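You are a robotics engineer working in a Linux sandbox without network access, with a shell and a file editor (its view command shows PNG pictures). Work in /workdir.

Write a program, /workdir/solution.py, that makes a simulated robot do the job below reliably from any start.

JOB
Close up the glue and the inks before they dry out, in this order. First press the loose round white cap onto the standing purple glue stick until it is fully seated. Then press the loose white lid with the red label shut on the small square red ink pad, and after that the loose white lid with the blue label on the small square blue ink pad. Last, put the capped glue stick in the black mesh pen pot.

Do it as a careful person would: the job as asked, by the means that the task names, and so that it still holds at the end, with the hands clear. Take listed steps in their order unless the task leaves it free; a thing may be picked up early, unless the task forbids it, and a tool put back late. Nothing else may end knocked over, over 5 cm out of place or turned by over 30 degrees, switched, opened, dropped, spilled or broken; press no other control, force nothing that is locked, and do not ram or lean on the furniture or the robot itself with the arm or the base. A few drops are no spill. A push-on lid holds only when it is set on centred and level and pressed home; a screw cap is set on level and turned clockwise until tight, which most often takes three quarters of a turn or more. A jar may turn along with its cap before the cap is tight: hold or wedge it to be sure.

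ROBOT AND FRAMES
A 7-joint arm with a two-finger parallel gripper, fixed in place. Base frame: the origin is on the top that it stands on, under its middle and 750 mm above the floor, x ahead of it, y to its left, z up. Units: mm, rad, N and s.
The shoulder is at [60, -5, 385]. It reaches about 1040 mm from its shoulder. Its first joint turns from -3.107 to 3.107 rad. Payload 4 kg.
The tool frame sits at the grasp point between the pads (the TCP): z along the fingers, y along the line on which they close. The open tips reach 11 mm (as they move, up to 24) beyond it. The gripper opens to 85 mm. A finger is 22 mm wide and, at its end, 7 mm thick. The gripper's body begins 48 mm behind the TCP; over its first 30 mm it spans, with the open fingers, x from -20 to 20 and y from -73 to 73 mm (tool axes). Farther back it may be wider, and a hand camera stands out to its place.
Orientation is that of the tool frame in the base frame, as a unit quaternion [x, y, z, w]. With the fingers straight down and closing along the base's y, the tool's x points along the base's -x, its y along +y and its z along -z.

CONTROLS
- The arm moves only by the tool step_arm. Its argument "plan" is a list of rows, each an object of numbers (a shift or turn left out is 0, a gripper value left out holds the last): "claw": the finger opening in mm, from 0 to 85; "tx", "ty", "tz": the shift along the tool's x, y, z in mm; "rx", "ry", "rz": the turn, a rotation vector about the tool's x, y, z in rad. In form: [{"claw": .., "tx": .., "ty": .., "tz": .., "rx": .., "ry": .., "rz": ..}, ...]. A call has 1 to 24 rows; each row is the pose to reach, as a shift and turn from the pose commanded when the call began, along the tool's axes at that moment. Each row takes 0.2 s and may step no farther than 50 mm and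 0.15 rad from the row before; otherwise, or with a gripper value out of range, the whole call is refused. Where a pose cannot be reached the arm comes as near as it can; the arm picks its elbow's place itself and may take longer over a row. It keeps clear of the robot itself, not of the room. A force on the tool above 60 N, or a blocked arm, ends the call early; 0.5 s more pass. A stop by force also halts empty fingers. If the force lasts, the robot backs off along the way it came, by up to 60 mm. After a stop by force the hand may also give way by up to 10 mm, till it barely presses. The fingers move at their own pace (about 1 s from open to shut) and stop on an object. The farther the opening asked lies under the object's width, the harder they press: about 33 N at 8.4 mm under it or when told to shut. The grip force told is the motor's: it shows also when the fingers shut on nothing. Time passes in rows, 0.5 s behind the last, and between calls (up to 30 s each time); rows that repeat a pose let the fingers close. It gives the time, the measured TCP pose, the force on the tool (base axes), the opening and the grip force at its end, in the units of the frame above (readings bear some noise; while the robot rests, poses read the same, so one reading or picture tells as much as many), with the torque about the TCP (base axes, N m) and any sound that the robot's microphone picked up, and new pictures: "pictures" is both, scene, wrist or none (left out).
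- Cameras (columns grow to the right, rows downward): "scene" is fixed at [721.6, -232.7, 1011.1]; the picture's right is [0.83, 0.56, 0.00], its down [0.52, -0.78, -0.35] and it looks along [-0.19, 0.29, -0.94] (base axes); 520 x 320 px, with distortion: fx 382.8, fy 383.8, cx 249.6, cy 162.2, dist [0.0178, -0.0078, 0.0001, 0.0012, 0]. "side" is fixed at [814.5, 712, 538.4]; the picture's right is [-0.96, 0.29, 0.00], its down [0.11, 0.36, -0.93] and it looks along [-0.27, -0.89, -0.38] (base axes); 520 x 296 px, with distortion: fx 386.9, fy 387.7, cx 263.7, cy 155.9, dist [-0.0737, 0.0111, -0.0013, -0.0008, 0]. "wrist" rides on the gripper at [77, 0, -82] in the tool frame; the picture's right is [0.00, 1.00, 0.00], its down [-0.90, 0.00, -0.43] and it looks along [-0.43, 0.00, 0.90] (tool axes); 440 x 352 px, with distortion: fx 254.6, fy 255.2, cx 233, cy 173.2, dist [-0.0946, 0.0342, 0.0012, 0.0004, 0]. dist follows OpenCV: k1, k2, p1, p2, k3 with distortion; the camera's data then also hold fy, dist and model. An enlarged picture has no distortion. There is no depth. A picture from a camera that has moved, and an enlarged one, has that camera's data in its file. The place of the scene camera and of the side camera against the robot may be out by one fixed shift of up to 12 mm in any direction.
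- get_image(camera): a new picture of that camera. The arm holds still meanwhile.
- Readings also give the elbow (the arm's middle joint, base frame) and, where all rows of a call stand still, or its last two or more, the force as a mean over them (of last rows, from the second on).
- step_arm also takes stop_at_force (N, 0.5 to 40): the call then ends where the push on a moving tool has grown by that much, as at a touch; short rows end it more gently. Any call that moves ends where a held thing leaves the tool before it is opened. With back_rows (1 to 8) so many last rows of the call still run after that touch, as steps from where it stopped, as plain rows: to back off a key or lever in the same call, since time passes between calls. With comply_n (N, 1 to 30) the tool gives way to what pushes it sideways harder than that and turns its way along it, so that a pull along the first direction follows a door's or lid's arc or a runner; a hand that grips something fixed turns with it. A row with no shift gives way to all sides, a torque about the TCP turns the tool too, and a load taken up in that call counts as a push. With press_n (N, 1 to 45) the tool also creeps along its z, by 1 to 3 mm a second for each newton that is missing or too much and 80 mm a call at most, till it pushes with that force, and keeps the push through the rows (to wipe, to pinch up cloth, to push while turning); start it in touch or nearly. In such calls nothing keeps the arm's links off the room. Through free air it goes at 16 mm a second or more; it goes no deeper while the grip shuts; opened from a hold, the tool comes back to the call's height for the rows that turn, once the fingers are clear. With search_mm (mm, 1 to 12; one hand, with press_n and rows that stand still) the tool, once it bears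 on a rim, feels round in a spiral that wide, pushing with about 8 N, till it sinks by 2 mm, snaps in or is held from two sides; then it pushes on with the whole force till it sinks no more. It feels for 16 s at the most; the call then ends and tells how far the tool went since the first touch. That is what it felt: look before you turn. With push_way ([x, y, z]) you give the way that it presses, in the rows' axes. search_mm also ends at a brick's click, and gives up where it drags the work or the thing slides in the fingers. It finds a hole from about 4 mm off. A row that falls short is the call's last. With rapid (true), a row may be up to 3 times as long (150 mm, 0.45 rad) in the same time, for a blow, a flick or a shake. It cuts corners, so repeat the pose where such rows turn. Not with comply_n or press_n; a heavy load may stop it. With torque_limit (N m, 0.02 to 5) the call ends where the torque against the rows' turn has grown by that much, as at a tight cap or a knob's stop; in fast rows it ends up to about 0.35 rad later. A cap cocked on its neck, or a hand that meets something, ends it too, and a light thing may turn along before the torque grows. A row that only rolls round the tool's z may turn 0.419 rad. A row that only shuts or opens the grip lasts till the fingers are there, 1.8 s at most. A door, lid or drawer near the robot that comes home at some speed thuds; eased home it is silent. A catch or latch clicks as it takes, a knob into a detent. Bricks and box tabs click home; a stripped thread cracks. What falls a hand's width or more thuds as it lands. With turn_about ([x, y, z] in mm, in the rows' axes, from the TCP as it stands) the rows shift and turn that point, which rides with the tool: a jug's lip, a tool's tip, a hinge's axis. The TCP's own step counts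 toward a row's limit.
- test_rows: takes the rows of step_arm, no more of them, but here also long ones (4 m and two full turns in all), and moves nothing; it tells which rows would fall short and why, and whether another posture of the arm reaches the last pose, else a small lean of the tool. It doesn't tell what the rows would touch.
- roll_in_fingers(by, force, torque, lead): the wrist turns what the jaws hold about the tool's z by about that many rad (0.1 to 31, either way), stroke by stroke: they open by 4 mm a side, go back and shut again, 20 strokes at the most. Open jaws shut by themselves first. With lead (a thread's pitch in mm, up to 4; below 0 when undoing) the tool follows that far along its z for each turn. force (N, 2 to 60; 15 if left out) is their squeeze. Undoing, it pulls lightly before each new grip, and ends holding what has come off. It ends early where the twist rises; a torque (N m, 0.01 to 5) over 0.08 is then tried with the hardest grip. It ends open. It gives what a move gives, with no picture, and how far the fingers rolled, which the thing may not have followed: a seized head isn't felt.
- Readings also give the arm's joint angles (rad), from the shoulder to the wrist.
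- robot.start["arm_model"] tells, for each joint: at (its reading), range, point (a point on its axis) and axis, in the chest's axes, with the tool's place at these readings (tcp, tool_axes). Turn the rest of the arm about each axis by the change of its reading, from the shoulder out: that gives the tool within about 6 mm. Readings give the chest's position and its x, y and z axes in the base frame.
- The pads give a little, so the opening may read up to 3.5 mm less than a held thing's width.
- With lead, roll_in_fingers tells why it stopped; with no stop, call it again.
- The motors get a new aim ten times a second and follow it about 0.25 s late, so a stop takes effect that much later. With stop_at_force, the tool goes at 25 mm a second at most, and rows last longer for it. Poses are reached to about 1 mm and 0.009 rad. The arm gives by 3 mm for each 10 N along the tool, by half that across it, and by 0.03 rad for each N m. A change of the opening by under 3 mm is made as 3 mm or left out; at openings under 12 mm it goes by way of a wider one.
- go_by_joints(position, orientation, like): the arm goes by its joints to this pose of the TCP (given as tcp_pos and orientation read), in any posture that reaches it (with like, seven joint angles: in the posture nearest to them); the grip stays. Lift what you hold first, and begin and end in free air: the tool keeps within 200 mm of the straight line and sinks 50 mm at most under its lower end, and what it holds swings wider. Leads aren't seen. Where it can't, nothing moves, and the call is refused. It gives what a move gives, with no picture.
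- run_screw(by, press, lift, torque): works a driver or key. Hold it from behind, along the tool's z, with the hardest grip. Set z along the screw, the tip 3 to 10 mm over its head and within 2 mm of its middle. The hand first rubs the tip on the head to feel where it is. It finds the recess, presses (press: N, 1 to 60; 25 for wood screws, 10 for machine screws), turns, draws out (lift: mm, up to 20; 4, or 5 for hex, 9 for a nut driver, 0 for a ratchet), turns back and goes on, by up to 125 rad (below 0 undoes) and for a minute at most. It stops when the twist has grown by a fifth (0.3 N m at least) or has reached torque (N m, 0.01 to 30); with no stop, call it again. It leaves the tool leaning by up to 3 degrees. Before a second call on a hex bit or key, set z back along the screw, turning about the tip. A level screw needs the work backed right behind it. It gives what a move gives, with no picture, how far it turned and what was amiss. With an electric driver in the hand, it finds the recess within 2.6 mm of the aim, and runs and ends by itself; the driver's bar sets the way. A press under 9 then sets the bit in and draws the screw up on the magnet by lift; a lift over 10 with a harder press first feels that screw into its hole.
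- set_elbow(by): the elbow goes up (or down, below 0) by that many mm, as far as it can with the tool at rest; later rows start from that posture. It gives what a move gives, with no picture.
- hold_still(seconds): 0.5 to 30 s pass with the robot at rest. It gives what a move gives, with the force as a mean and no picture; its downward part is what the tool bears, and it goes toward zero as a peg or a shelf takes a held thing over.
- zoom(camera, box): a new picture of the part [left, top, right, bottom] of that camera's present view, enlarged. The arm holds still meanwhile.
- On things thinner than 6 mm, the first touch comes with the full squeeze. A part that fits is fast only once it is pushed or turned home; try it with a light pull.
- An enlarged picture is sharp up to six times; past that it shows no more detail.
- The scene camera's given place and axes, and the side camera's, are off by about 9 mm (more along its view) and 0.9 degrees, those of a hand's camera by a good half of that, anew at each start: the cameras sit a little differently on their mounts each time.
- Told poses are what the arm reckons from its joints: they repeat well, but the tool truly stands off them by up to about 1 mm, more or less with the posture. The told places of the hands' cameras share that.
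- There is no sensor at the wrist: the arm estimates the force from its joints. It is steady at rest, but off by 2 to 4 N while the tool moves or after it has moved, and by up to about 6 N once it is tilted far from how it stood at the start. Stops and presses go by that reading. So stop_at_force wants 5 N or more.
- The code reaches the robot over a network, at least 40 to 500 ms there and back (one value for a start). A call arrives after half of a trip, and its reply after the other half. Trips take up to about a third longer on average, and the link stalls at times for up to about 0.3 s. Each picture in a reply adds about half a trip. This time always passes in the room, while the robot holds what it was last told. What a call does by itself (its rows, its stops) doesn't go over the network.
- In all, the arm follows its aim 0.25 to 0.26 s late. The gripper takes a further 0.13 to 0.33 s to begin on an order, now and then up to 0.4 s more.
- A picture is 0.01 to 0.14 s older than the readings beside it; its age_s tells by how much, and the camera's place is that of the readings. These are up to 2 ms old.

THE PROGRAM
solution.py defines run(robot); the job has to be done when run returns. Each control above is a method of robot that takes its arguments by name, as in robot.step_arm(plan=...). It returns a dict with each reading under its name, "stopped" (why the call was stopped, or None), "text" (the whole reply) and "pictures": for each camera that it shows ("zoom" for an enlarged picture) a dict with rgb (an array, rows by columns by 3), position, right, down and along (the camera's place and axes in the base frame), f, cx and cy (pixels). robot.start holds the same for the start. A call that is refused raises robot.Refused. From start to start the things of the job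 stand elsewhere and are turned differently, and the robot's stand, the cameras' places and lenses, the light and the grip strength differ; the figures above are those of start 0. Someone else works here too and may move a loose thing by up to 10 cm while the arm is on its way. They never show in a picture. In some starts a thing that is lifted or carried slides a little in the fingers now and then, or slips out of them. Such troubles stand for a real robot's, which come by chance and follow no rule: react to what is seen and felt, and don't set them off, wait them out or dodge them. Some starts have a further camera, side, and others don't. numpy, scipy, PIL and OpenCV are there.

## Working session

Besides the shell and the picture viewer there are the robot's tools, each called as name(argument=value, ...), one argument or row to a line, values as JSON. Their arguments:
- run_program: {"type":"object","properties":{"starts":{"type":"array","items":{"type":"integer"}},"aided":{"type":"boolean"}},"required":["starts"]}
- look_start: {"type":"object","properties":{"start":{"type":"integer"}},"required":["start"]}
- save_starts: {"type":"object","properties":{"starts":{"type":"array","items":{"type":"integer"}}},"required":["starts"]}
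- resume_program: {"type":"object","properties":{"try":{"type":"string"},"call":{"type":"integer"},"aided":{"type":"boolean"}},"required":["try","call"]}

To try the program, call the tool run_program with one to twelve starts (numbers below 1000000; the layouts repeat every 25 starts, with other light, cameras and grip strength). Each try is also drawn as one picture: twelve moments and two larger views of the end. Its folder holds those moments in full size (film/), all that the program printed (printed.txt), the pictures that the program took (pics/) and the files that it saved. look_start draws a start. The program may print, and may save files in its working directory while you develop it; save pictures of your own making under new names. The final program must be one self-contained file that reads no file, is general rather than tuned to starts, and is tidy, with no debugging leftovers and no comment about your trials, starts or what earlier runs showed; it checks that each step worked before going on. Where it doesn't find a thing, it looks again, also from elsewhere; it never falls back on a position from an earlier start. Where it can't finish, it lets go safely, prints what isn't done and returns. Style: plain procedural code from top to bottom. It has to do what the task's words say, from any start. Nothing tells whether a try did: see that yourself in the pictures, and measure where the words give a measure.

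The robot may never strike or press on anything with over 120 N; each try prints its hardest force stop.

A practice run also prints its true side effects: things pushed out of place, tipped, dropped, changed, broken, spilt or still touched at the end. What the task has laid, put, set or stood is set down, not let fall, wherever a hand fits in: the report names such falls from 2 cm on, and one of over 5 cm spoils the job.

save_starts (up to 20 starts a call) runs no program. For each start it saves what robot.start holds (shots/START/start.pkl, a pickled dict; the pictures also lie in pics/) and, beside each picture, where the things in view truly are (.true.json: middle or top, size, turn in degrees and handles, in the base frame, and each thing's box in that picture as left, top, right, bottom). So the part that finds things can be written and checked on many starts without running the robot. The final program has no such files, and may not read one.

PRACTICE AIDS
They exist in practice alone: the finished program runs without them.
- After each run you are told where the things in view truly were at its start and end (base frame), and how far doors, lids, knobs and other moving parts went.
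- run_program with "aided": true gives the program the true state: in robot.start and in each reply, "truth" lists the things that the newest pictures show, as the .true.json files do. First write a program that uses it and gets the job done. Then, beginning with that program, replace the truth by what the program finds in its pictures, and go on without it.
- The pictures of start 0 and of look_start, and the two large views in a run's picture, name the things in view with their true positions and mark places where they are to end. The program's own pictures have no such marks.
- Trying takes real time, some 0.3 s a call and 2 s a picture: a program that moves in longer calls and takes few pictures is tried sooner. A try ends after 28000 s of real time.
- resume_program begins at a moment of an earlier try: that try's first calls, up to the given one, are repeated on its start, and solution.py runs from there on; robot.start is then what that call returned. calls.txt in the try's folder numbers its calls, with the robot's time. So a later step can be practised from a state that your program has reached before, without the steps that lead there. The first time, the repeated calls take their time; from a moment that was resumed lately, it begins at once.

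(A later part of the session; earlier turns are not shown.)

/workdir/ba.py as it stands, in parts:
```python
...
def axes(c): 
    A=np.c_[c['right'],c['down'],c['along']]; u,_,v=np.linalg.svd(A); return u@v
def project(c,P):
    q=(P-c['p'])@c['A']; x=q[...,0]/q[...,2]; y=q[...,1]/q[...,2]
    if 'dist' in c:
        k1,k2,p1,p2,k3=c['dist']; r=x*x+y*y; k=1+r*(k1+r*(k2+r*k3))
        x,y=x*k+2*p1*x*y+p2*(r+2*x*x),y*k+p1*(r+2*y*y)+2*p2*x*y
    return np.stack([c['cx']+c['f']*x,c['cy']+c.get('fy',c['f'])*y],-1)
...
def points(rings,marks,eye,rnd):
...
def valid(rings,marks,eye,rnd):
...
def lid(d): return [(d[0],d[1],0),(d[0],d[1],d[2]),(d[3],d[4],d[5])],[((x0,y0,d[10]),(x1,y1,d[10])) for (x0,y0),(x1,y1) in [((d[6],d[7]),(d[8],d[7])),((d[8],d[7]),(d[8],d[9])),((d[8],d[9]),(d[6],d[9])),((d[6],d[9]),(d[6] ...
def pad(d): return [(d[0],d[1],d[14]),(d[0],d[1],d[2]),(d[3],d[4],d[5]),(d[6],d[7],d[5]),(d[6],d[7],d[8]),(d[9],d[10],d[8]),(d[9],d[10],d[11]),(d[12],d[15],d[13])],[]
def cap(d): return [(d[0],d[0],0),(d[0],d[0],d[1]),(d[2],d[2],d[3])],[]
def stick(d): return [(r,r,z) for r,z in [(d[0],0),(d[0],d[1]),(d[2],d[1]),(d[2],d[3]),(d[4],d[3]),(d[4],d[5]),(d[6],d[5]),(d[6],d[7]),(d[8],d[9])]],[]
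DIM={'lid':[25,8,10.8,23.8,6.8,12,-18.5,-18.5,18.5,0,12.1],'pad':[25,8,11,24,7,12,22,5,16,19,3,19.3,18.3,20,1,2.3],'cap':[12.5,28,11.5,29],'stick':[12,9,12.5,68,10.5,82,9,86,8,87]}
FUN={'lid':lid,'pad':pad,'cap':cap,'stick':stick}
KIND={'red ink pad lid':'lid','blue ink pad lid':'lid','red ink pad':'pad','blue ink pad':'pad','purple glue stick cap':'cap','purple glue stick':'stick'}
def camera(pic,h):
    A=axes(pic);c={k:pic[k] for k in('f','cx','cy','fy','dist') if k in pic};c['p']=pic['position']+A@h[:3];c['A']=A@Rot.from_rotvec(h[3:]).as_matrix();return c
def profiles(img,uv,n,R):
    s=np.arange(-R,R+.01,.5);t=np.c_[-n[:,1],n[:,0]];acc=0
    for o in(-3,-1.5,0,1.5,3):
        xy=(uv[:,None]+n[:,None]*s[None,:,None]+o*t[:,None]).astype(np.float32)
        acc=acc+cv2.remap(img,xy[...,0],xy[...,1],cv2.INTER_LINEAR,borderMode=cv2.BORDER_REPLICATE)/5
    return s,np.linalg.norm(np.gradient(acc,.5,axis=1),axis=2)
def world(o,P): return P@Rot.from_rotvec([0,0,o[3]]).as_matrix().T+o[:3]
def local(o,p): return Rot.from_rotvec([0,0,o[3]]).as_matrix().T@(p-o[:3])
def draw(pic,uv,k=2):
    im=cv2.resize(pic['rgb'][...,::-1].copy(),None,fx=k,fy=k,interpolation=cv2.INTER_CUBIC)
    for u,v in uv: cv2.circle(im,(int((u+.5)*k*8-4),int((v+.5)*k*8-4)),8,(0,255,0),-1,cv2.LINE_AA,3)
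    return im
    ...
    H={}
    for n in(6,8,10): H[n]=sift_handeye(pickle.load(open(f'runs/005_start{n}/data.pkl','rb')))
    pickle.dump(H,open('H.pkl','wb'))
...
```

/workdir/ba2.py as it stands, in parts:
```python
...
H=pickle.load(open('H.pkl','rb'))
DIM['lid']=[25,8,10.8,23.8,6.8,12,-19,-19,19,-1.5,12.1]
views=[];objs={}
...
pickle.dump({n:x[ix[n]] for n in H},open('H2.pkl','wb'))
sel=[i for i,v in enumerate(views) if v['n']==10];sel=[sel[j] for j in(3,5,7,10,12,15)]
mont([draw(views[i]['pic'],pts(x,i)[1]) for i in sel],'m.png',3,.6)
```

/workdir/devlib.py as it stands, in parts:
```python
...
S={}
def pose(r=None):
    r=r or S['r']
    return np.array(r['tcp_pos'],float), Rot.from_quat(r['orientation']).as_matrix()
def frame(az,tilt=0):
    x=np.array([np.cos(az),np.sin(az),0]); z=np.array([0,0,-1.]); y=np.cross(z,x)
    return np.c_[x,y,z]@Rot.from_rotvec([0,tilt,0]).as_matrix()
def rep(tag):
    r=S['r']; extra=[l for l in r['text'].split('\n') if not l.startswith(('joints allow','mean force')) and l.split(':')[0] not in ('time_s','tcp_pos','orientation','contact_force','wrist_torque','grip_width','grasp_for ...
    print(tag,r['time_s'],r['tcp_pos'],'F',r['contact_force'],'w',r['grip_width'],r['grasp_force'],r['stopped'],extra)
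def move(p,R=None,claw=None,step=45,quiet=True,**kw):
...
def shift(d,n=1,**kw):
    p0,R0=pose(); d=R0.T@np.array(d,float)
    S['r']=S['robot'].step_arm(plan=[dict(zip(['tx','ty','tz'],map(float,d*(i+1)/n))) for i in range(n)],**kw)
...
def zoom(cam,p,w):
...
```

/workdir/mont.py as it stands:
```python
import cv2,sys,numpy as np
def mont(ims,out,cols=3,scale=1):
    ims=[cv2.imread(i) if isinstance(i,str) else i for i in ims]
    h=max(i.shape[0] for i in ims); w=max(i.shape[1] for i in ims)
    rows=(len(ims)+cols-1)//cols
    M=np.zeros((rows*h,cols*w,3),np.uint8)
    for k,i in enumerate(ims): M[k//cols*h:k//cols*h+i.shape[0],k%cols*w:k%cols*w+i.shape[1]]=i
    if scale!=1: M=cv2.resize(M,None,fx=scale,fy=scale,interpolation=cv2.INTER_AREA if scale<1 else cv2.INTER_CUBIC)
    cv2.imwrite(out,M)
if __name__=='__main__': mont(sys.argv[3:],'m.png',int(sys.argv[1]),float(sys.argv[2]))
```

View /workdir/m.png

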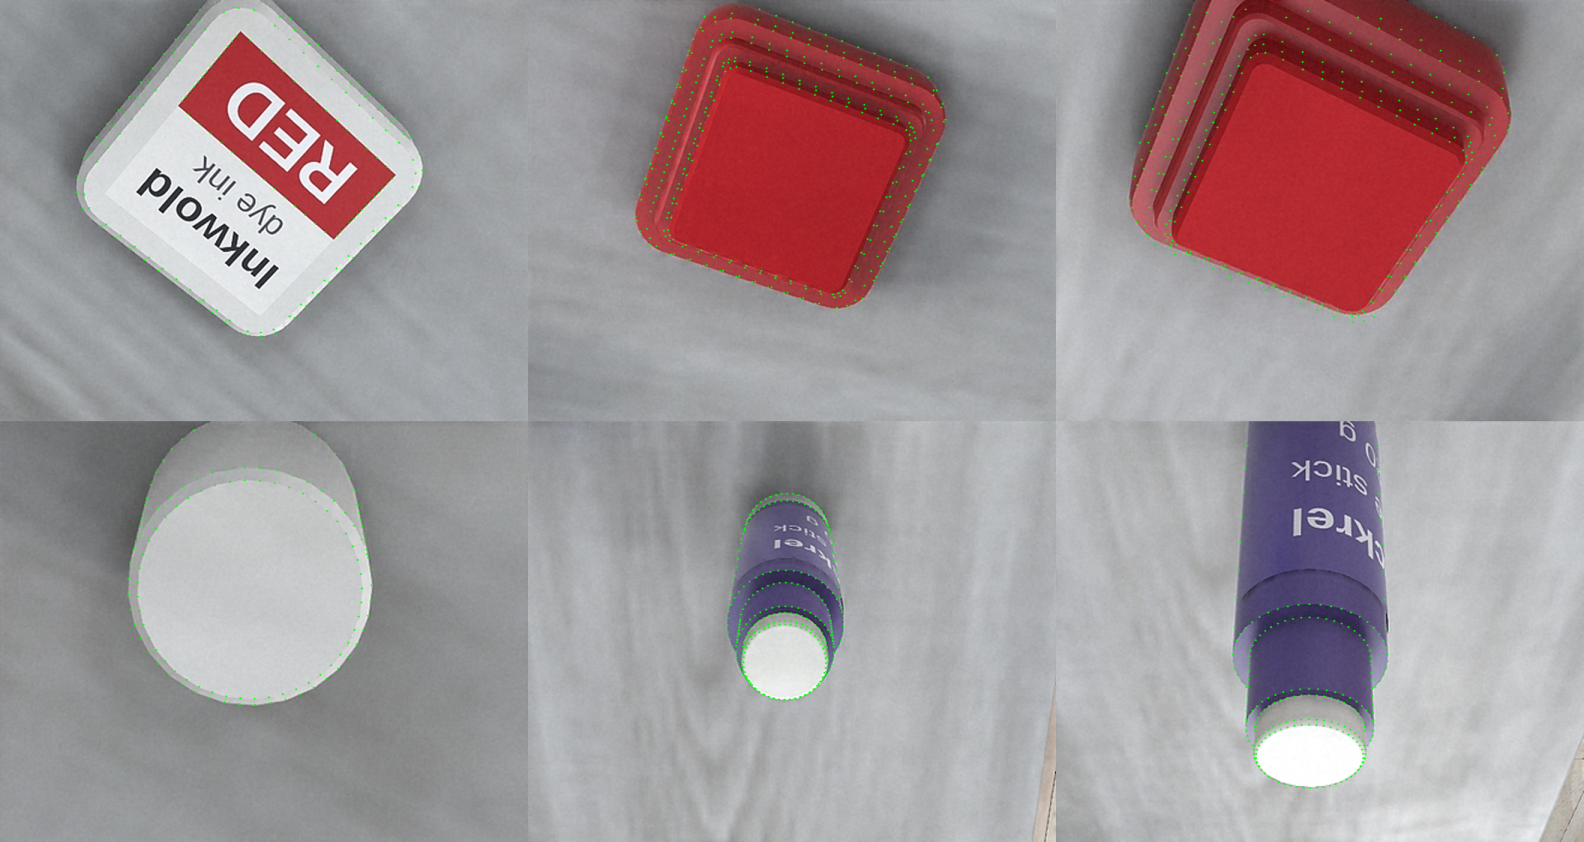

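```bash
cd /workdir; cat > v2.py <<'E'
from ba import *
H=pickle.load(open('H2.pkl','rb'))
np.set_printoptions(suppress=True,linewidth=200)
# pad: edge strength against height/offset, gathered over all views, for straight sides
O={(6,'red ink pad'):[507.49,186.88,0,115.],(6,'blue ink pad'):[500.39,-85.56,0,-135],(8,'red ink pad'):[319.12,156.86,0,-99],(8,'blue ink pad'):[405.13,-101.75,0,-134],(10,'red ink pad'):[286.55,518.81,0,-143.7],(10,'blue ink pad'):[430.68,433.59,0,-29.3]}
aa,zz=np.meshgrid(np.arange(15,28,.025),np.arange(22,-1,-.025));acc=[]
for n in(8,10,6):
    D=pickle.load(open(f'runs/005_start{n}/data.pkl','rb'));A=np.zeros(aa.shape)
    for l in D['L']:
        if l['tag'][1]=='zoom' and (n,l['tag'][0]) in O:
            o=np.array(O[n,l['tag'][0]]);o[3]=np.radians(o[3]);c=camera(l['pic'],H[n]);img=cv2.GaussianBlur(l['pic']['rgb'].astype(np.float32),(0,0),.6)
            for k in range(4):
                o2=o+[0,0,0,k*np.pi/2];im=0
                for t in np.linspace(-10,10,9):
                    uv=project(c,world(o2,np.stack([aa,0*aa+t,zz],-1))).astype(np.float32);im=im+cv2.remap(img,uv[...,0],uv[...,1],cv2.INTER_CUBIC,borderMode=cv2.BORDER_REPLICATE)/9
                gy,gx=np.gradient(im,axis=(0,1));g=np.sqrt((gx**2+gy**2).sum(-1));A+=g/(g+.5)
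    im=cv2.cvtColor(np.clip((A-A.min())/np.ptp(A)*255,0,255).astype(np.uint8),cv2.COLOR_GRAY2BGR)
    for a in range(15,28):
        for z in range(0,22): cv2.circle(im,(int((a-15)*40),int((22-z)*40)),2 if (a%5==0 and z%4==0) else 1,(0,0,255),-1)
    for a in range(16,28,2): cv2.putText(im,str(a),((a-15)*40-8,14),0,.45,(0,255,255))
    for z in range(0,22,2): cv2.putText(im,str(z),(0,(22-z)*40+4),0,.45,(0,255,255))
    acc.append(im)
mont(acc,'m.png',3,.9)
E
python3 v2.py
```

```text
(no output)
```

View /workdir/m.png

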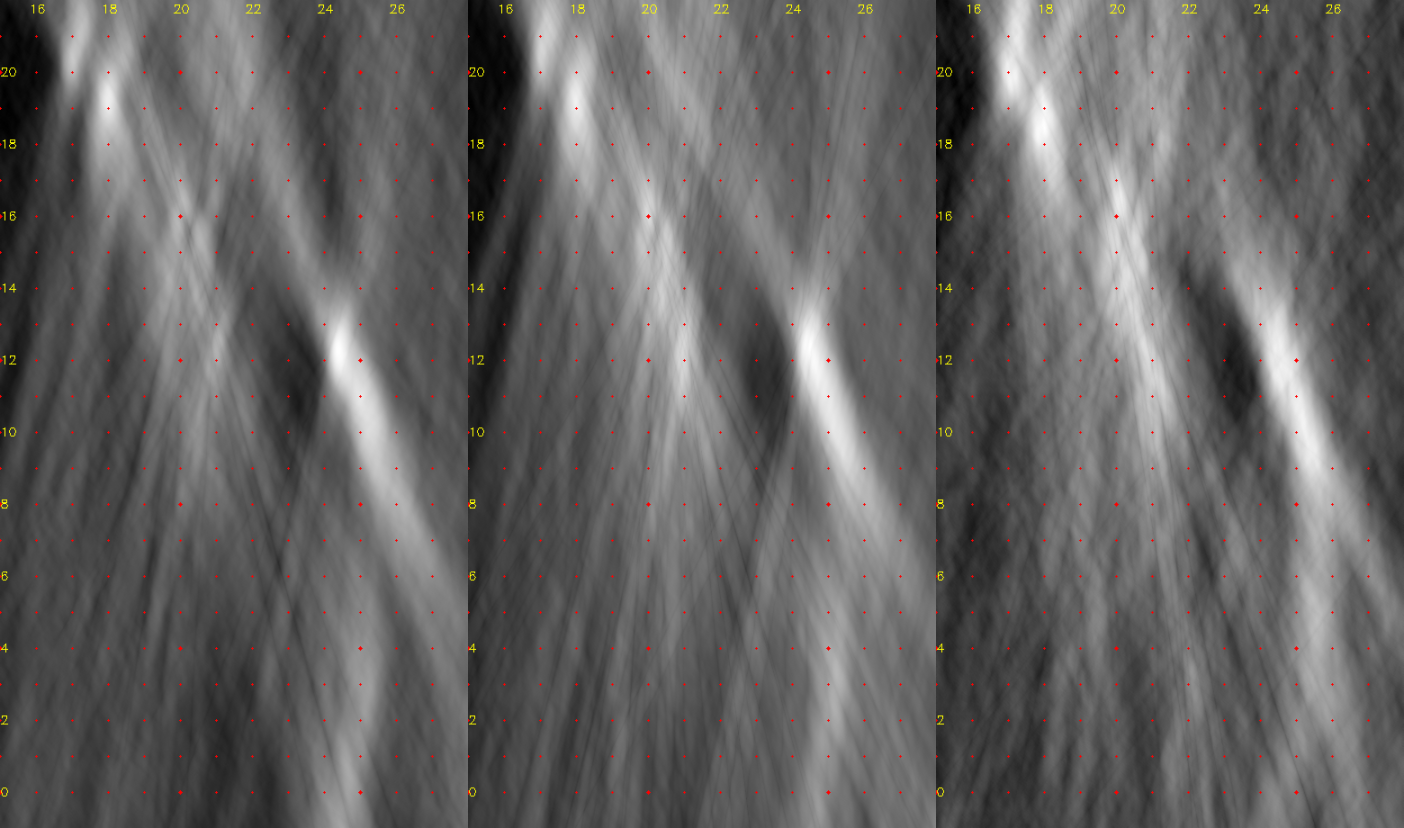

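```bash
cd /workdir; python3 - <<'E'
s=open('ba.py').read()
import re
s=s.replace("def pad(d): return [(d[0],d[1],d[14]),(d[0],d[1],d[2]),(d[3],d[4],d[5]),(d[6],d[7],d[5]),(d[6],d[7],d[8]),(d[9],d[10],d[8]),(d[9],d[10],d[11]),(d[12],d[15],d[13])],[]",
"def pad(d): return [(d[0],d[1],d[14]),(d[0],d[1],d[2]),(d[3],d[4],d[5]),(d[6],d[7],d[5]),(d[16],d[17],d[8]),(d[9],d[10],d[8]),(d[9],d[10],d[11]),(d[12],d[15],d[13])],[]")
s=s.replace("[25,8,11,24,7,12,22,5,16,19,3,19.3,18.3,20,1,2.3]","[25,8,11.4,24.4,7.4,12,21,5,16,18,3,19.2,17.2,20,0.7,2.2,20.4,4.6]")
open('ba.py','w').write(s)
s=open('ba2.py').read()
s=s.replace("[25,8,10.8,23.8,6.8,12,-19,-19,19,-1.5,12.1]","[25,8,10.5,23.5,6.5,12,-19,-19,19,-2.26,12.15];DIM['stick']=[12,9.4,12.45,68,9.75,82,8.4,86.3,8,87]").replace("for j in(3,5,7,10,12,15)]","for j in(4,5,7)]").replace("'m.png',3,.6)","'m.png',2,.85)")
open('ba2.py','w').write(s)
E
python3 ba2.py | tail -27 | grep -v lid\'
cat > v3.py <<'E'
from ba import *
H=pickle.load(open('H2.pkl','rb'))
np.set_printoptions(suppress=True,linewidth=200)
for n in(6,8,10):
    D=pickle.load(open(f'runs/005_start{n}/data.pkl','rb'))
    X=[]
    for l in D['L']:
        p=np.array(l['r']['tcp_pos']);R=Rot.from_quat(l['r']['orientation']).as_matrix();A=axes(l['pic'])
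        X.append(np.r_[R.T@(l['pic']['position']-p),Rot.from_matrix(R.T@A).as_rotvec()])
    print(np.mean(X,0).round(4),np.std(X,0).round(4)); m=np.mean(X,0); print(Rot.from_rotvec(m[3:]).as_matrix().round(4).T.ravel())
    A=Rot.from_rotvec(m[3:]).as_matrix();print('true cam in tool',m[:3]+A@H[n][:3])
E
python3 v3.py
```

```text
8 0.21 0.4
6 [ 0.2571  1.2619 -8.0697  0.0018 -0.0057  0.0066] 
8 [ 3.635   3.8754  3.5064 -0.004   0.0017  0.0011] 
10 [ 2.4014  8.2974  1.0292  0.      0.0035 -0.0057] 
(6, 'red ink pad') [507.88 187.03  -0.11   2.01] [-0.12 -0.97 -0.11 -0.  ]
(6, 'purple glue stick cap') [389.51  99.37  -0.04   0.  ] [-0.49 -0.63 -0.04  0.  ]
(6, 'purple glue stick') [472.63  92.33  -0.02   2.91] [-0.37 -0.67 -0.02  0.  ]
(6, 'blue ink pad') [500.19 -85.65  -0.16  -2.36] [-0.81 -0.65 -0.16 -0.  ]
(8, 'red ink pad') [319.01 156.88   0.14  -1.73] [ 0.01 -0.12  0.14 -0.  ]
(8, 'purple glue stick cap') [439.98  99.98   0.01   0.  ] [-0.02 -0.02  0.01  0.  ]
(8, 'purple glue stick') [580.95  42.04   0.01   0.96] [-0.05  0.04  0.01  0.  ]
(8, 'blue ink pad') [ 405.09 -101.76   -0.1    -2.34] [ 0.09  0.24 -0.1  -0.  ]
(10, 'red ink pad') [286.47 518.83   0.05  -2.51] [0.47 0.83 0.05 0.01]
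(10, 'purple glue stick cap') [275.89 417.38  -0.01   0.79] [-0.11  0.38 -0.01  0.  ]
(10, 'purple glue stick') [417.3  350.9    0.05   1.43] [ 0.3  -0.1   0.05  0.  ]
(10, 'blue ink pad') [430.82 433.78   0.08  -0.51] [-0.18  0.78  0.08 -0.01]
lid [ 25.02   8.1   10.5   23.51   6.63  12.02 -18.95 -18.94  18.94  -2.27  12.17] 
pad [24.98  8.14 10.64 24.44  7.51 11.99 21.05  4.41 15.3  18.    3.14 18.95 17.02 20.04  1.32  2.25 20.53  5.  ] 
cap [12.48 27.99 11.46 29.01] 
stick [12.02  9.65 12.42 67.97  9.74 81.9   8.37 86.51  8.09 86.98] 
[0.09527417 0.08759209 0.04196588]
[ 78.3137  -0.5861 -81.215   -0.3488  -0.3487   1.5423] [0.205  0.3044 0.3614 0.0013 0.001  0.001 ]
[ 0.0002  1.     -0.     -0.9027  0.0002 -0.4302 -0.4302  0.0001  0.9027]
true cam in tool [ 80.6461174   -0.32959833 -89.04269784]
[ 78.3034  -0.6723 -81.2447  -0.3488  -0.3477   1.5422] [0.2415 0.2505 0.2588 0.0014 0.0012 0.0009]
[ 0.0006  1.     -0.0006 -0.903   0.0002 -0.4297 -0.4297  0.0008  0.903 ]
true cam in tool [ 73.29941615   2.96637871 -79.74568417]
[ 78.7489  -0.7376 -80.7675  -0.3481  -0.3496   1.5433] [0.379  0.3276 0.9136 0.002  0.002  0.0009]
[-0.001   1.      0.0007 -0.9027 -0.0006 -0.4302 -0.4302 -0.0011  0.9027]
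true cam in tool [ 70.81359783   1.65776714 -83.40660922]
```

View /workdir/m.png

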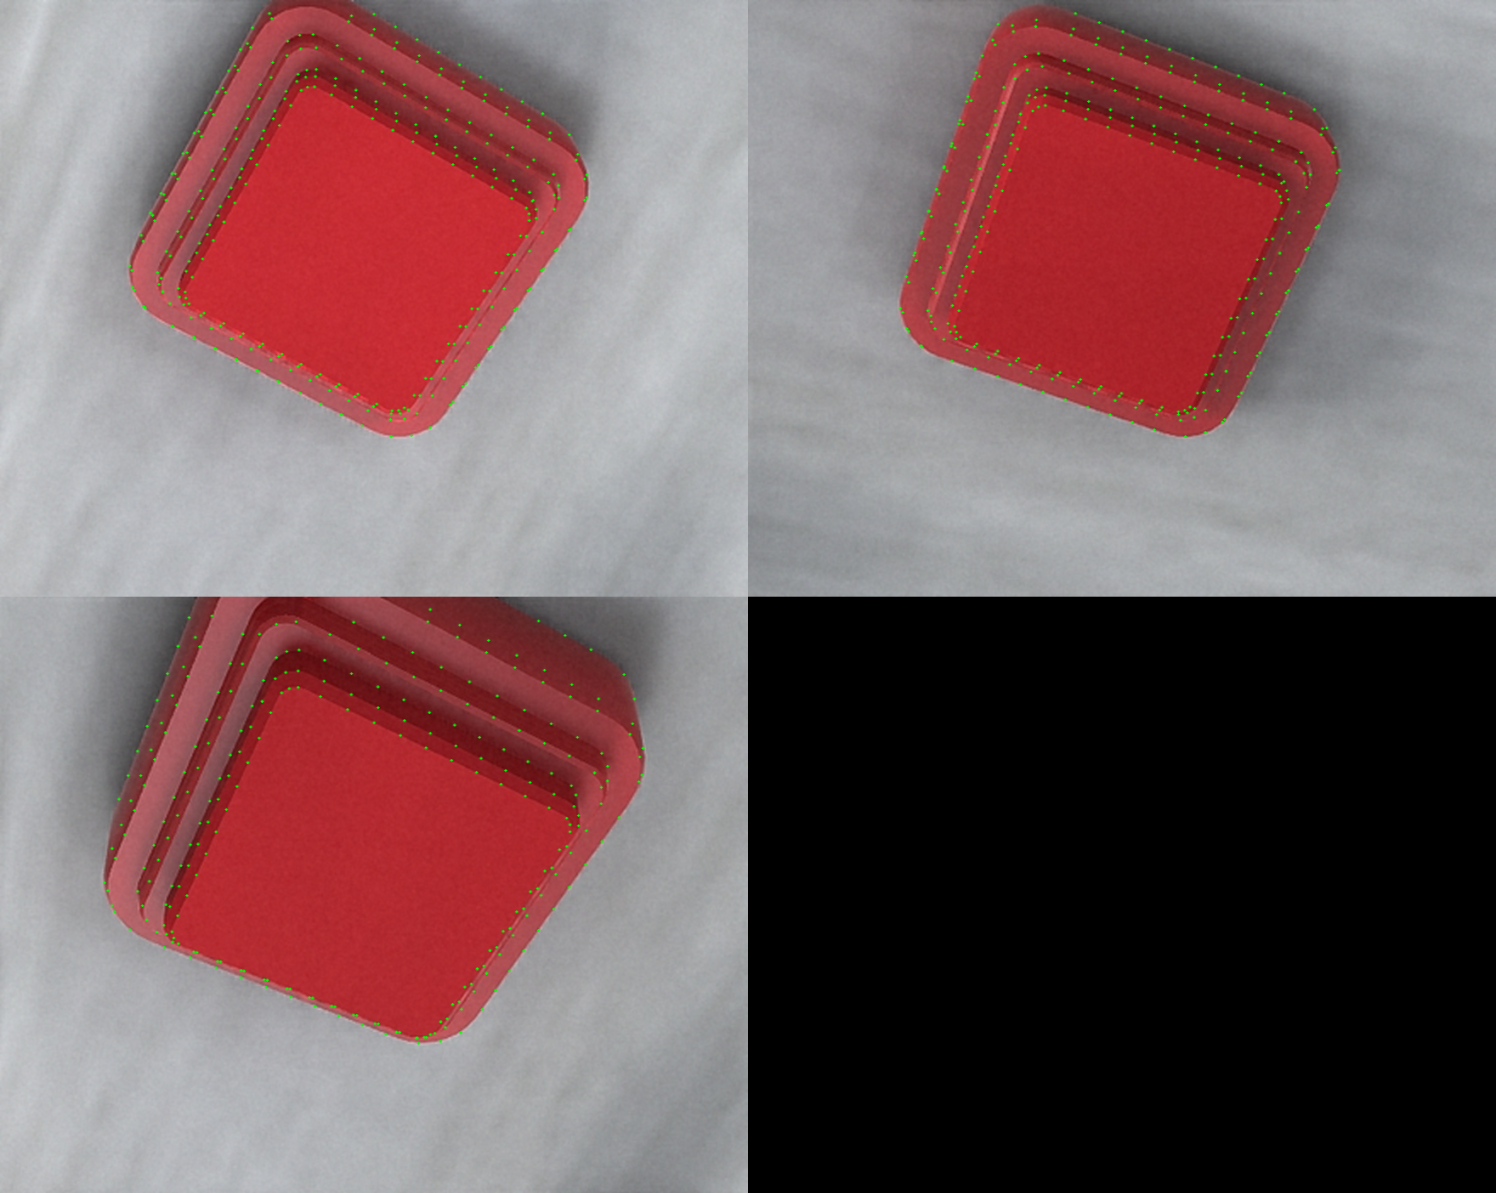

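```bash
cd /workdir; cat > exp.py <<'E'
def run(robot):
    S['robot']=robot; S['r']=robot.start
    T={t['name']:t for t in robot.start['truth']}
    L=[]
    c=np.array(T['red ink pad lid']['centre'])
    move([c[0],c[1],200],frame(np.pi)); move([c[0],c[1],60],frame(np.pi))
    cmd=np.zeros(3)
    steps=[[0,0,0]]*2+[[.2,0,0]]*7+[[0,.2,0]]*7+[[0,-.5,0],[0,.5,0],[-.5,0,0],[.5,0,0]]+[[0,0,-3],[0,0,3]]*3+[[0,0,-1]]*4+[[5,5,5],[-5,-5,-5]]*2
    for d in steps:
        shift(d); cmd=cmd+d
        z=robot.zoom(camera='wrist',box=[150,120,320,256])
        L.append(dict(cmd=cmd,pic=z['pictures']['zoom'],r={k:v for k,v in S['r'].items() if k not in('pictures','truth','arm_model')}))
    pickle.dump(dict(L=L,T=T),open('data.pkl','wb'))
E
cat devlib.py exp.py > solution.py
```

```text
(no output)
```

run_program(
  starts=[8],
  aided=true,
)

```text
start 8: the program ran to its end; ended at 35 s after 70 calls; force stops 0; side effects: none; picture: runs/006_start8/film.png
truly, at the start (base frame, mm): purple glue stick middle [581.0, 42.0, 44.0], turned 55.0 degrees; red ink pad middle [319.0, 157.0, 10.0], turned -99.0 degrees; blue ink pad middle [405.0, -102.0, 10.0], turned -134.0 degrees; pen pot middle [280.0, -31.0, 49.0], turned 88.0 degrees; blue ink pad lid middle [660.0, 10.0, 6.0], turned 0.0 degrees; purple glue stick cap middle [440.0, 100.0, 15.0], turned 0.0 degrees; red ink pad lid middle [670.0, 150.0, 6.0], turned 0.0 degrees
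truly, at the end (base frame, mm): purple glue stick middle [581.0, 42.0, 44.0], turned 55.0 degrees; red ink pad middle [319.0, 157.0, 10.0], turned -99.0 degrees; blue ink pad middle [405.0, -102.0, 10.0], turned -134.0 degrees; pen pot middle [280.0, -31.0, 49.0], turned 88.0 degrees; red ink pad lid middle [670.0, 150.0, 6.0], turned 0.0 degrees; blue ink pad lid middle [660.0, 10.0, 6.0], turned 0.0 degrees; stamp scrubbing pad middle [810.0, 220.0, 7.0], turned 0.0 degrees; small acrylic block middle [520.0, 286.0, 12.0], turned 5.0 degrees; purple glue stick cap middle [440.0, 100.0, 15.0], turned 0.0 degrees; black ink pad middle [603.0, 380.0, 11.0], turned -19.0 degrees; black ink pad lid middle [603.0, 380.0, 6.0], turned -19.0 degrees; stamp case lid middle [815.0, 369.0, 16.0], turned to -0.0 degrees (shut 0.0, open 178.0); bone stamp middle [773.0, 390.0, 6.0], turned 0.0 degrees; stamp case middle [815.0, 367.0, 5.0], turned 0.0 degrees; dog stamp middle [501.0, 372.0, 19.0], turned 0.0 degrees; large acrylic block middle [503.0, 373.0, 9.0], turned -180.0 degrees
truly, parts that move: stamp case lid turns from 0 (shut) to 178 (open) degrees: -0 at the start, -0 to -0 on the way, -0 at the end
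```

```bash
cd /workdir; cat > v4.py <<'E'
from ba import *
import glob
H=pickle.load(open('H2.pkl','rb'))
np.set_printoptions(suppress=True,linewidth=200,precision=2,floatmode='fixed',sign=' ')
D=pickle.load(open(sorted(glob.glob('runs/*_start8/data.pkl'))[-1],'rb'))
d=[25,8.1,10.5,23.5,6.6,12,-18.95,-18.95,18.95,-2.27,12.17];b=None
for l in D['L']:
    c=camera(l['pic'],H[8]);img=cv2.GaussianBlur(l['pic']['rgb'].astype(np.float32),(0,0),.7);o=np.array([670,150,0,0.])
    for R in(5,3,2,1.5):
        a=(*lid(d),local(o,c['p']),False);P,T=points(*a);ok=valid(*a);P=P[ok];T=T[ok];uv=project(c,world(o,P));t=project(c,world(o,P+T*.1))-uv;t/=np.linalg.norm(t,axis=1)[:,None];nn=np.c_[-t[:,1],t[:,0]]
        s,G=profiles(img,uv,nn,R+1);j=np.clip((G*np.exp(-.5*(s/R)**2)).argmax(1),1,len(s)-2);q=np.arange(len(j));A,B,C=G[q,j-1],G[q,j],G[q,j+1];r=s[j]+.25*np.clip((A-C)/np.minimum(A-2*B+C,-1e-6),-2,2);w=B**2/(B**2+9)/(1+(r/R*2)**2)
        J=np.array([((project(c,world(o+e*1e-4,P))-uv)*nn).sum(1)/1e-4 for e in np.eye(4)]).T;o=o+np.linalg.solve(J.T@(J*w[:,None]),J.T@(r*w))
    row=np.r_[l['r']['tcp_pos'],c['p'],-(o[:3]-[670,150,0])]
    if b is None: b=row
    e=row-b;print(l['cmd'],'tcp-cmd',e[:3]-l['cmd'],'cam-cmd',e[3:6]-l['cmd'],'seen-cam',e[6:], 'rot mrad',Rot.from_matrix(c['A']@camera(D['L'][0]['pic'],H[8])['A'].T).as_rotvec()*1e3)
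E
python3 v4.py
```

```text
[ 0.00  0.00  0.00] tcp-cmd [ 0.00  0.00  0.00] cam-cmd [ 0.00  0.00  0.00] seen-cam [ 0.00  0.00  0.00] rot mrad [ 0.00  0.00  0.00]
[ 0.00  0.00  0.00] tcp-cmd [ 0.00  0.00  0.00] cam-cmd [ 0.00  0.00  0.00] seen-cam [-0.01  0.02  0.03] rot mrad [ 0.00  0.00  0.00]
[ 0.20  0.00  0.00] tcp-cmd [-0.20  0.00  0.00] cam-cmd [-0.20  0.00  0.00] seen-cam [-0.00  0.02  0.01] rot mrad [ 0.00  0.00  0.00]
[ 0.40  0.00  0.00] tcp-cmd [ 0.60 -0.70  0.20] cam-cmd [ 0.50 -0.70  0.20] seen-cam [-0.01  0.01 -0.20] rot mrad [ 0.19  0.13  0.04]
[ 0.60  0.00  0.00] tcp-cmd [ 0.30 -0.50  0.10] cam-cmd [ 0.20 -0.60  0.20] seen-cam [ 0.05  0.06 -0.23] rot mrad [ 0.31  0.00  0.23]
[ 0.80  0.00  0.00] tcp-cmd [ 0.20 -0.50  0.10] cam-cmd [-0.00 -0.60  0.20] seen-cam [ 0.07  0.07 -0.24] rot mrad [ 0.31 -0.09  0.23]
[ 1.00  0.00  0.00] tcp-cmd [ 0.00 -0.50  0.10] cam-cmd [-0.20 -0.60  0.20] seen-cam [ 0.06  0.06 -0.23] rot mrad [ 0.31 -0.09  0.23]
[ 1.20  0.00  0.00] tcp-cmd [-0.30 -0.50  0.10] cam-cmd [-0.40 -0.60  0.20] seen-cam [ 0.05  0.06 -0.22] rot mrad [ 0.31 -0.09  0.23]
[ 1.40  0.00  0.00] tcp-cmd [-0.40 -0.50  0.10] cam-cmd [-0.60 -0.60  0.20] seen-cam [ 0.05  0.07 -0.22] rot mrad [ 0.31 -0.09  0.23]
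[ 1.40  0.20  0.00] tcp-cmd [-0.40 -0.70  0.10] cam-cmd [-0.60 -0.80  0.20] seen-cam [ 0.06  0.05 -0.21] rot mrad [ 0.31  0.00  0.23]
[ 1.40  0.40  0.00] tcp-cmd [ 0.30  0.00  0.10] cam-cmd [-0.20  0.10  0.50] seen-cam [ 0.19 -0.05 -0.45] rot mrad [ 0.00  0.22  0.37]
[ 1.40  0.60  0.00] tcp-cmd [ 0.20 -0.40 -0.10] cam-cmd [-0.20 -0.30  0.30] seen-cam [ 0.15  0.03 -0.32] rot mrad [ 0.12  0.09  0.14]
[ 1.40  0.80  0.00] tcp-cmd [ 0.30 -0.60  0.00] cam-cmd [-0.20 -0.40  0.40] seen-cam [ 0.17 -0.05 -0.41] rot mrad [ 0.12  0.00  0.14]
[ 1.40  1.00  0.00] tcp-cmd [ 0.30 -0.80  0.00] cam-cmd [-0.20 -0.60  0.40] seen-cam [ 0.16 -0.05 -0.42] rot mrad [ 0.12  0.00  0.14]
[ 1.40  1.20  0.00] tcp-cmd [ 0.30 -1.00  0.00] cam-cmd [-0.10 -0.80  0.40] seen-cam [ 0.08 -0.05 -0.43] rot mrad [ 0.12  0.00  0.14]
[ 1.40  1.40  0.00] tcp-cmd [ 0.30 -1.20  0.00] cam-cmd [-0.20 -1.00  0.40] seen-cam [ 0.17 -0.06 -0.42] rot mrad [ 0.12  0.09  0.14]
[ 1.40  0.90  0.00] tcp-cmd [ 0.30 -0.70  0.00] cam-cmd [-0.20 -0.50  0.40] seen-cam [ 0.17 -0.05 -0.43] rot mrad [ 0.12  0.00  0.14]
[ 1.40  1.40  0.00] tcp-cmd [ 0.30 -1.20  0.00] cam-cmd [-0.10 -1.00  0.40] seen-cam [ 0.08 -0.05 -0.41] rot mrad [ 0.12  0.00  0.14]
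[ 0.90  1.40  0.00] tcp-cmd [-0.20 -0.70 -0.30] cam-cmd [-0.40 -0.60 -0.10] seen-cam [ 0.01 -0.08 -0.11] rot mrad [ 0.31  0.22  0.49]
[ 1.40  1.40  0.00] tcp-cmd [ 0.20 -1.20  0.00] cam-cmd [ 0.10 -1.10  0.20] seen-cam [-0.06 -0.03 -0.16] rot mrad [ 0.17  0.13  0.19]
[ 1.40  1.40 -3.00] tcp-cmd [ 0.70 -0.20 -0.50] cam-cmd [ 0.10 -0.20 -0.00] seen-cam [ 0.39 -0.01 -0.40] rot mrad [ 0.00  0.31  0.16]
[ 1.40  1.40  0.00] tcp-cmd [ 0.50 -0.20  0.20] cam-cmd [ 0.30 -0.20  0.50] seen-cam [ 0.01  0.02 -0.12] rot mrad [ 0.24 -0.09  0.38]
[ 1.40  1.40 -3.00] tcp-cmd [ 0.70 -0.30 -0.40] cam-cmd [ 0.50 -0.40  0.10] seen-cam [ 0.04  0.13 -0.28] rot mrad [ 0.19  0.18  0.35]
[ 1.40  1.40  0.00] tcp-cmd [ 0.40 -0.20  0.40] cam-cmd [ 0.10 -0.10  0.50] seen-cam [ 0.18 -0.12 -0.10] rot mrad [ 0.31  0.00  0.49]
[ 1.40  1.40 -3.00] tcp-cmd [ 0.80 -0.30 -0.40] cam-cmd [ 0.40 -0.30 -0.00] seen-cam [ 0.17 -0.01 -0.17] rot mrad [ 0.24  0.22  0.35]
[ 1.40  1.40  0.00] tcp-cmd [ 0.50 -0.40  0.20] cam-cmd [ 0.10 -0.20  0.80] seen-cam [ 0.25 -0.03 -0.40] rot mrad [ 0.22  0.22  0.47]
[ 1.40  1.40 -1.00] tcp-cmd [ 0.70 -0.20  0.30] cam-cmd [ 0.50 -0.40  0.40] seen-cam [-0.08  0.13 -0.17] rot mrad [ 0.45  0.40  0.06]
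[ 1.40  1.40 -2.00] tcp-cmd [ 0.80 -0.30  0.10] cam-cmd [ 0.30 -0.50  0.30] seen-cam [ 0.13  0.20 -0.13] rot mrad [ 0.19  0.22  0.25]
[ 1.40  1.40 -3.00] tcp-cmd [ 0.40 -0.40  0.10] cam-cmd [ 0.30 -0.60  0.10] seen-cam [ 0.05  0.29 -0.07] rot mrad [-0.09 -0.00  0.14]
[ 1.40  1.40 -4.00] tcp-cmd [ 0.40 -0.40 -0.20] cam-cmd [ 0.30 -0.40 -0.10] seen-cam [ 0.02  0.04  0.04] rot mrad [-0.19  0.09  0.33]
[ 6.40  6.40  1.00] tcp-cmd [-0.00 -0.50  0.20] cam-cmd [-0.40 -0.30  0.20] seen-cam [ 0.15 -0.04 -0.20] rot mrad [-0.47  0.31 -0.05]
[ 1.40  1.40 -4.00] tcp-cmd [ 0.30 -0.10  0.10] cam-cmd [ 0.10 -0.40  0.40] seen-cam [ 0.07  0.09 -0.10] rot mrad [ 0.27  0.09  0.37]
[ 6.40  6.40  1.00] tcp-cmd [-0.00 -0.70 -1.10] cam-cmd [-0.20 -0.70 -0.71] seen-cam [ 0.21 -0.09 -0.21] rot mrad [-0.40  0.98 -0.09]
[ 1.40  1.40 -4.00] tcp-cmd [ 0.30 -0.70 -0.70] cam-cmd [ 0.10 -0.50 -0.40] seen-cam [-0.13 -0.18 -0.03] rot mrad [ 0.24  0.13  0.38]
```

```bash
cd /workdir; cat > fing.py <<'E'
from ba import *
H=pickle.load(open('H2.pkl','rb'))
np.set_printoptions(suppress=True,linewidth=200,precision=3)
X=[];V=[]
for n in(6,8,10):
    D=pickle.load(open(f'runs/005_start{n}/data.pkl','rb'))
    for l in D['L']:
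        p=np.array(l['r']['tcp_pos']);R=Rot.from_quat(l['r']['orientation']).as_matrix();A=axes(l['pic'])
        X.append(np.r_[R.T@(l['pic']['position']-p),Rot.from_matrix(R.T@A).as_rotvec()])
        if l['tag'][0]=='fingers' and l['tag'][2]!='full' and l['tag'][1]>0: V.append(dict(n=n,w=l['tag'][1],wr=l['r']['grip_width'],pic=l['pic'],img=cv2.GaussianBlur(l['pic']['rgb'].astype(np.float32),(0,0),.7)))
m=np.median(X,0);A0=Rot.from_rotvec(m[3:]).as_matrix();print(m,A0)
def cam(v,h): return dict(f=v['pic']['f'],cx=v['pic']['cx'],cy=v['pic']['cy'],p=m[:3]+A0@h[:3],A=A0@Rot.from_rotvec(h[3:]).as_matrix())
def segs(y0,tip,d):
    t1,t2,L,xw,xf,dt,t3,xt=d;S=[]
    for s in(-1,1):
        z0=tip-L
        S+=[((xw,s*(y0+t1),z0+2),(xw,s*(y0+t1),tip-7),14),((xw,s*(y0+t2),z0+2),(xw,s*(y0+t2),tip-7),14),((xw,s*(y0+t1+.7),z0),(xw,s*(y0+t2-.7),z0),8),
            ((xt,s*(y0+.8),tip-dt),(xt,s*(y0+t2-.8),tip-dt),8),((-xf,s*y0,z0+2),(-xf,s*y0,tip-8),14),((-5,s*y0,tip),(5,s*y0,tip),8)]
    P=np.vstack([np.linspace(a,b,k) for a,b,k in S]);T=np.vstack([np.tile(np.subtract(b,a)/np.linalg.norm(np.subtract(b,a)),(k,1)) for a,b,k in S]);return P,T
x0=[];sg=[];ix={}
def add(key,v,s): ix[key]=slice(len(x0),len(x0)+len(v));x0.extend(v);sg.extend(s*np.ones(len(v)))
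for n in H: add(n,H[n],np.r_[.1,.1,.1,.0005,.0005,.0005])
add('d',[1.3,6.5,37.5,11,11,1.3,0,9.7],np.r_[1,1,1,.5,.5,1,1,.01]);add('off',[0,0],.3)
for w,t in((85,10.5),(60,18.8),(30,23.2)): add(w,[w/2,t],1)
x0=np.array(x0,float);sg=np.array(sg);x=x0.copy()
def pts(x,v,ok=None):
    P,T=segs(x[ix[v['w']]][0]+(v['wr']-v['w'])/2,x[ix[v['w']]][1],x[ix['d']]);P=P+np.r_[x[ix['off']],0];c=cam(v,x[ix[v['n']]]);uv=project(c,P)
    if ok is not None: return uv[ok]
    ok=(uv>6).all(1)&(uv<np.array(v['pic']['rgb'].shape[1::-1])-7).all(1);t=project(c,P+T*.1)-uv;t/=np.linalg.norm(t,axis=1)[:,None];return ok,uv[ok],np.c_[-t[ok,1],t[ok,0]]
for it,R in enumerate([6,6,5,4,3,2,2,1.5,1.5]):
    Hs=np.diag(1/sg**2);gs=(x0-x)/sg**2;rs=[]
    for v in V:
        ok,uv,nn=pts(x,v);s,G=profiles(v['img'],uv,nn,2*R);j=np.clip((G*np.exp(-.5*(s/R)**2)).argmax(1),1,len(s)-2);q=np.arange(len(j))
        a,b,c=G[q,j-1],G[q,j],G[q,j+1];r=s[j]+.25*np.clip((a-c)/np.minimum(a-2*b+c,-1e-6),-2,2);w=b**2/(b**2+9)/(1+(r/R*2)**2)/5
        J=np.array([((pts(x+e*1e-4,v,ok)-uv)*nn).sum(1)/1e-4 for e in np.eye(len(x))]).T;Hs+=J.T@(J*w[:,None]);gs+=J.T@(r*w);rs.append(np.median(abs(r)))
    x+=np.linalg.solve(Hs,gs)
print(np.round(rs,2))
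for k in ix: print(k,x[ix[k]],(x-x0)[ix[k]])
mont([draw(V[i]['pic'],pts(x,V[i])[1]) for i in(5,9,11,14)],'m.png',2,.75)
E
python3 fing.py
```

```text
[ 78.403  -0.592 -81.145  -0.349  -0.349   1.543] [[-0.    -0.903 -0.43 ]
 [ 1.    -0.     0.   ]
 [-0.    -0.43   0.903]]
[0.36 0.25 0.33 0.16 0.21 0.22 0.1  0.11 0.15 0.13 0.48 0.12 0.1  0.17 0.18]
6 [ 0.193  1.298 -8.049  0.002 -0.006  0.006] [-0.065  0.036  0.021 -0.    -0.    -0.   ]
8 [ 3.701  4.012  3.614 -0.004  0.002  0.001] [ 0.066  0.137  0.108 -0.     0.    -0.   ]
10 [ 2.375  8.128  0.895  0.     0.003 -0.005] [-0.027 -0.17  -0.135  0.    -0.     0.   ]
d [ 1.566  6.584 37.354 10.935 10.972  1.572  0.     9.7  ] [ 0.266  0.084 -0.146 -0.065 -0.028  0.272  0.     0.   ]
off [-0.002  0.231] [-0.002  0.231]
85 [42.441 10.85 ] [-0.059  0.35 ]
60 [29.801 18.829] [-0.199  0.029]
30 [14.906 23.492] [-0.094  0.292]
```

View /workdir/m.png

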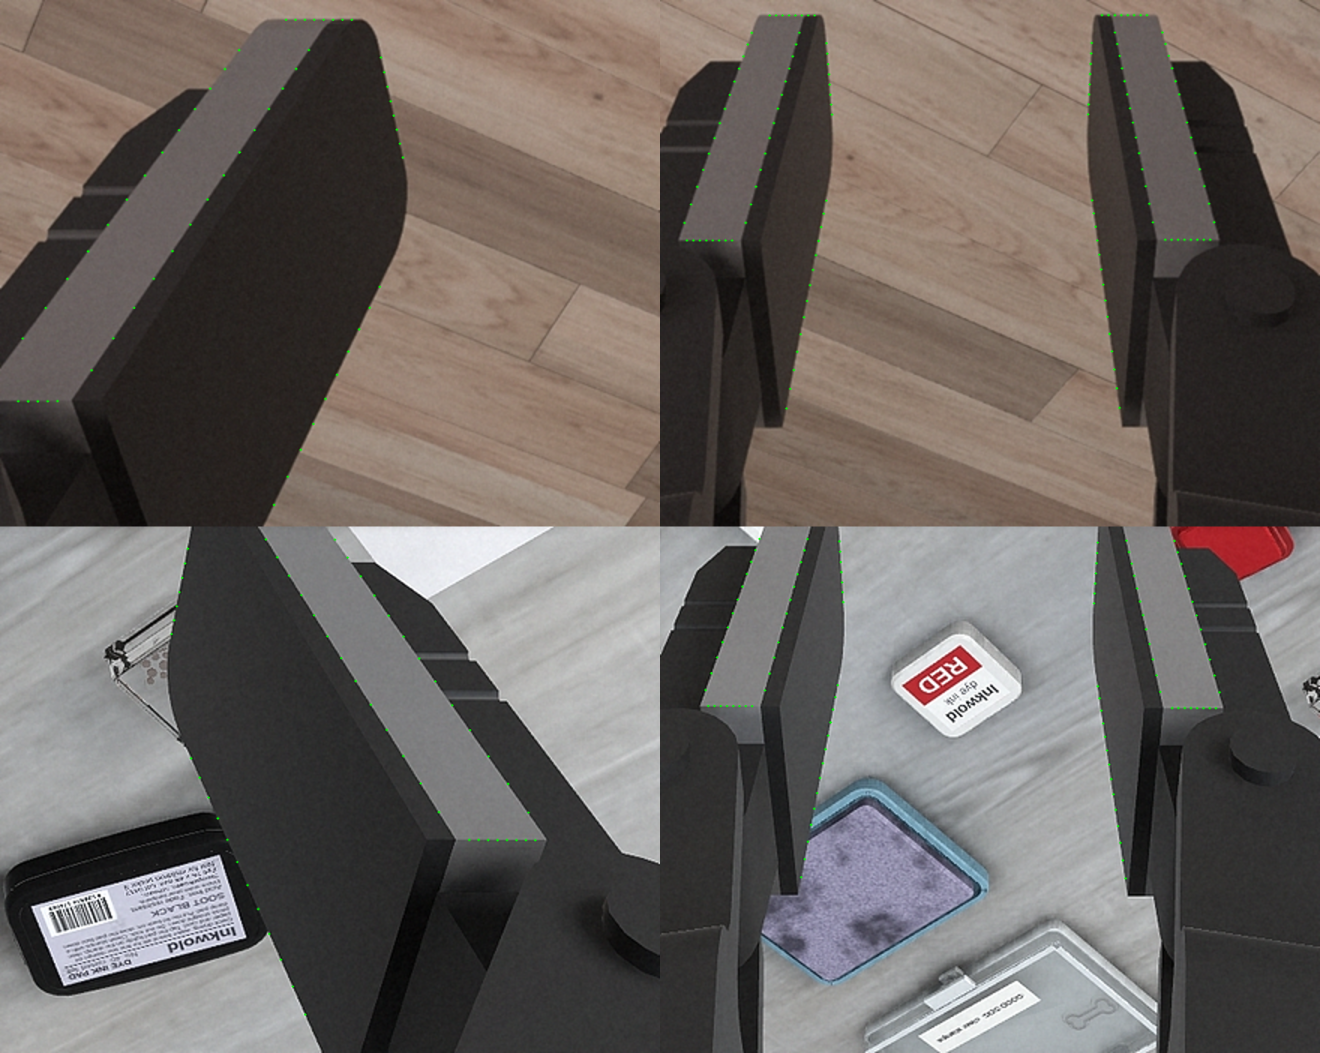

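```bash
cd /workdir; cat > v5.py <<'E'
from ba import *
ims=[]
for n in(0,2,4,6,8,11):
    s=pickle.load(open(f'shots/{n}/start.pkl','rb'));c=camera(s['pictures']['scene'],np.zeros(6))
    X,Y=np.meshgrid(np.arange(-200,300.),np.arange(300,-200.,-1));uv=project(c,np.stack([X,Y,0*X+80],-1)).astype(np.float32)
    im=cv2.remap(s['pictures']['scene']['rgb'][...,::-1].copy(),uv[...,0],uv[...,1],cv2.INTER_CUBIC)
    for x in range(-200,300,50):
        for y in range(-150,301,50): cv2.circle(im,(x+200,300-y),4 if x==0 and y==0 else 2,(0,255,0),-1)
    ims.append(im)
mont(ims,'m.png',3,.7)
for n in range(15):
    s=pickle.load(open(f'shots/{n}/start.pkl','rb'));p=s['pictures']['wrist'];R=Rot.from_quat(s['orientation']).as_matrix();print((R.T@(p['position']-s['tcp_pos'])).round(1),end=' ')
E
python3 v5.py
cat > exp.py <<'E'
def run(robot):
    S['robot']=robot; S['r']=robot.start
    c=robot.start['pictures']['side'];L=[]
    az=np.arctan2(c['along'][1],c['along'][0])
    p=np.array([450,150,130.])
    for a,w in((az+np.pi/2,60),(az,60),(az,30)):
        R=frame(a);move(p+[0,0,100],R,claw=w);move(p,R)
        z=zoom('side',p+[0,0,70],62);L.append((z['pictures']['zoom'],pose()))
    pickle.dump(L,open('data.pkl','wb'))
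E
cat devlib.py exp.py > solution.py
```

```text
[ 78.4  -0.7 -81.2] [ 78.5  -0.7 -81.4] [ 78.4  -0.5 -81.4] [ 78.2  -0.7 -81.4] [ 78.5  -0.6 -81.3] [ 78.4  -0.5 -81. ] [ 78.4  -0.6 -81. ] [ 78.7  -1.  -81.3] [ 78.4  -0.6 -81.1] [ 78.3  -0.6 -81.4] [ 78.9  -0.6 -81.1] [ 78.5  -0.8 -81.5] [ 78.3  -0.7 -81.3] [ 78.4  -0.6 -81.3] [ 78.2  -0.4 -81.2] 
```

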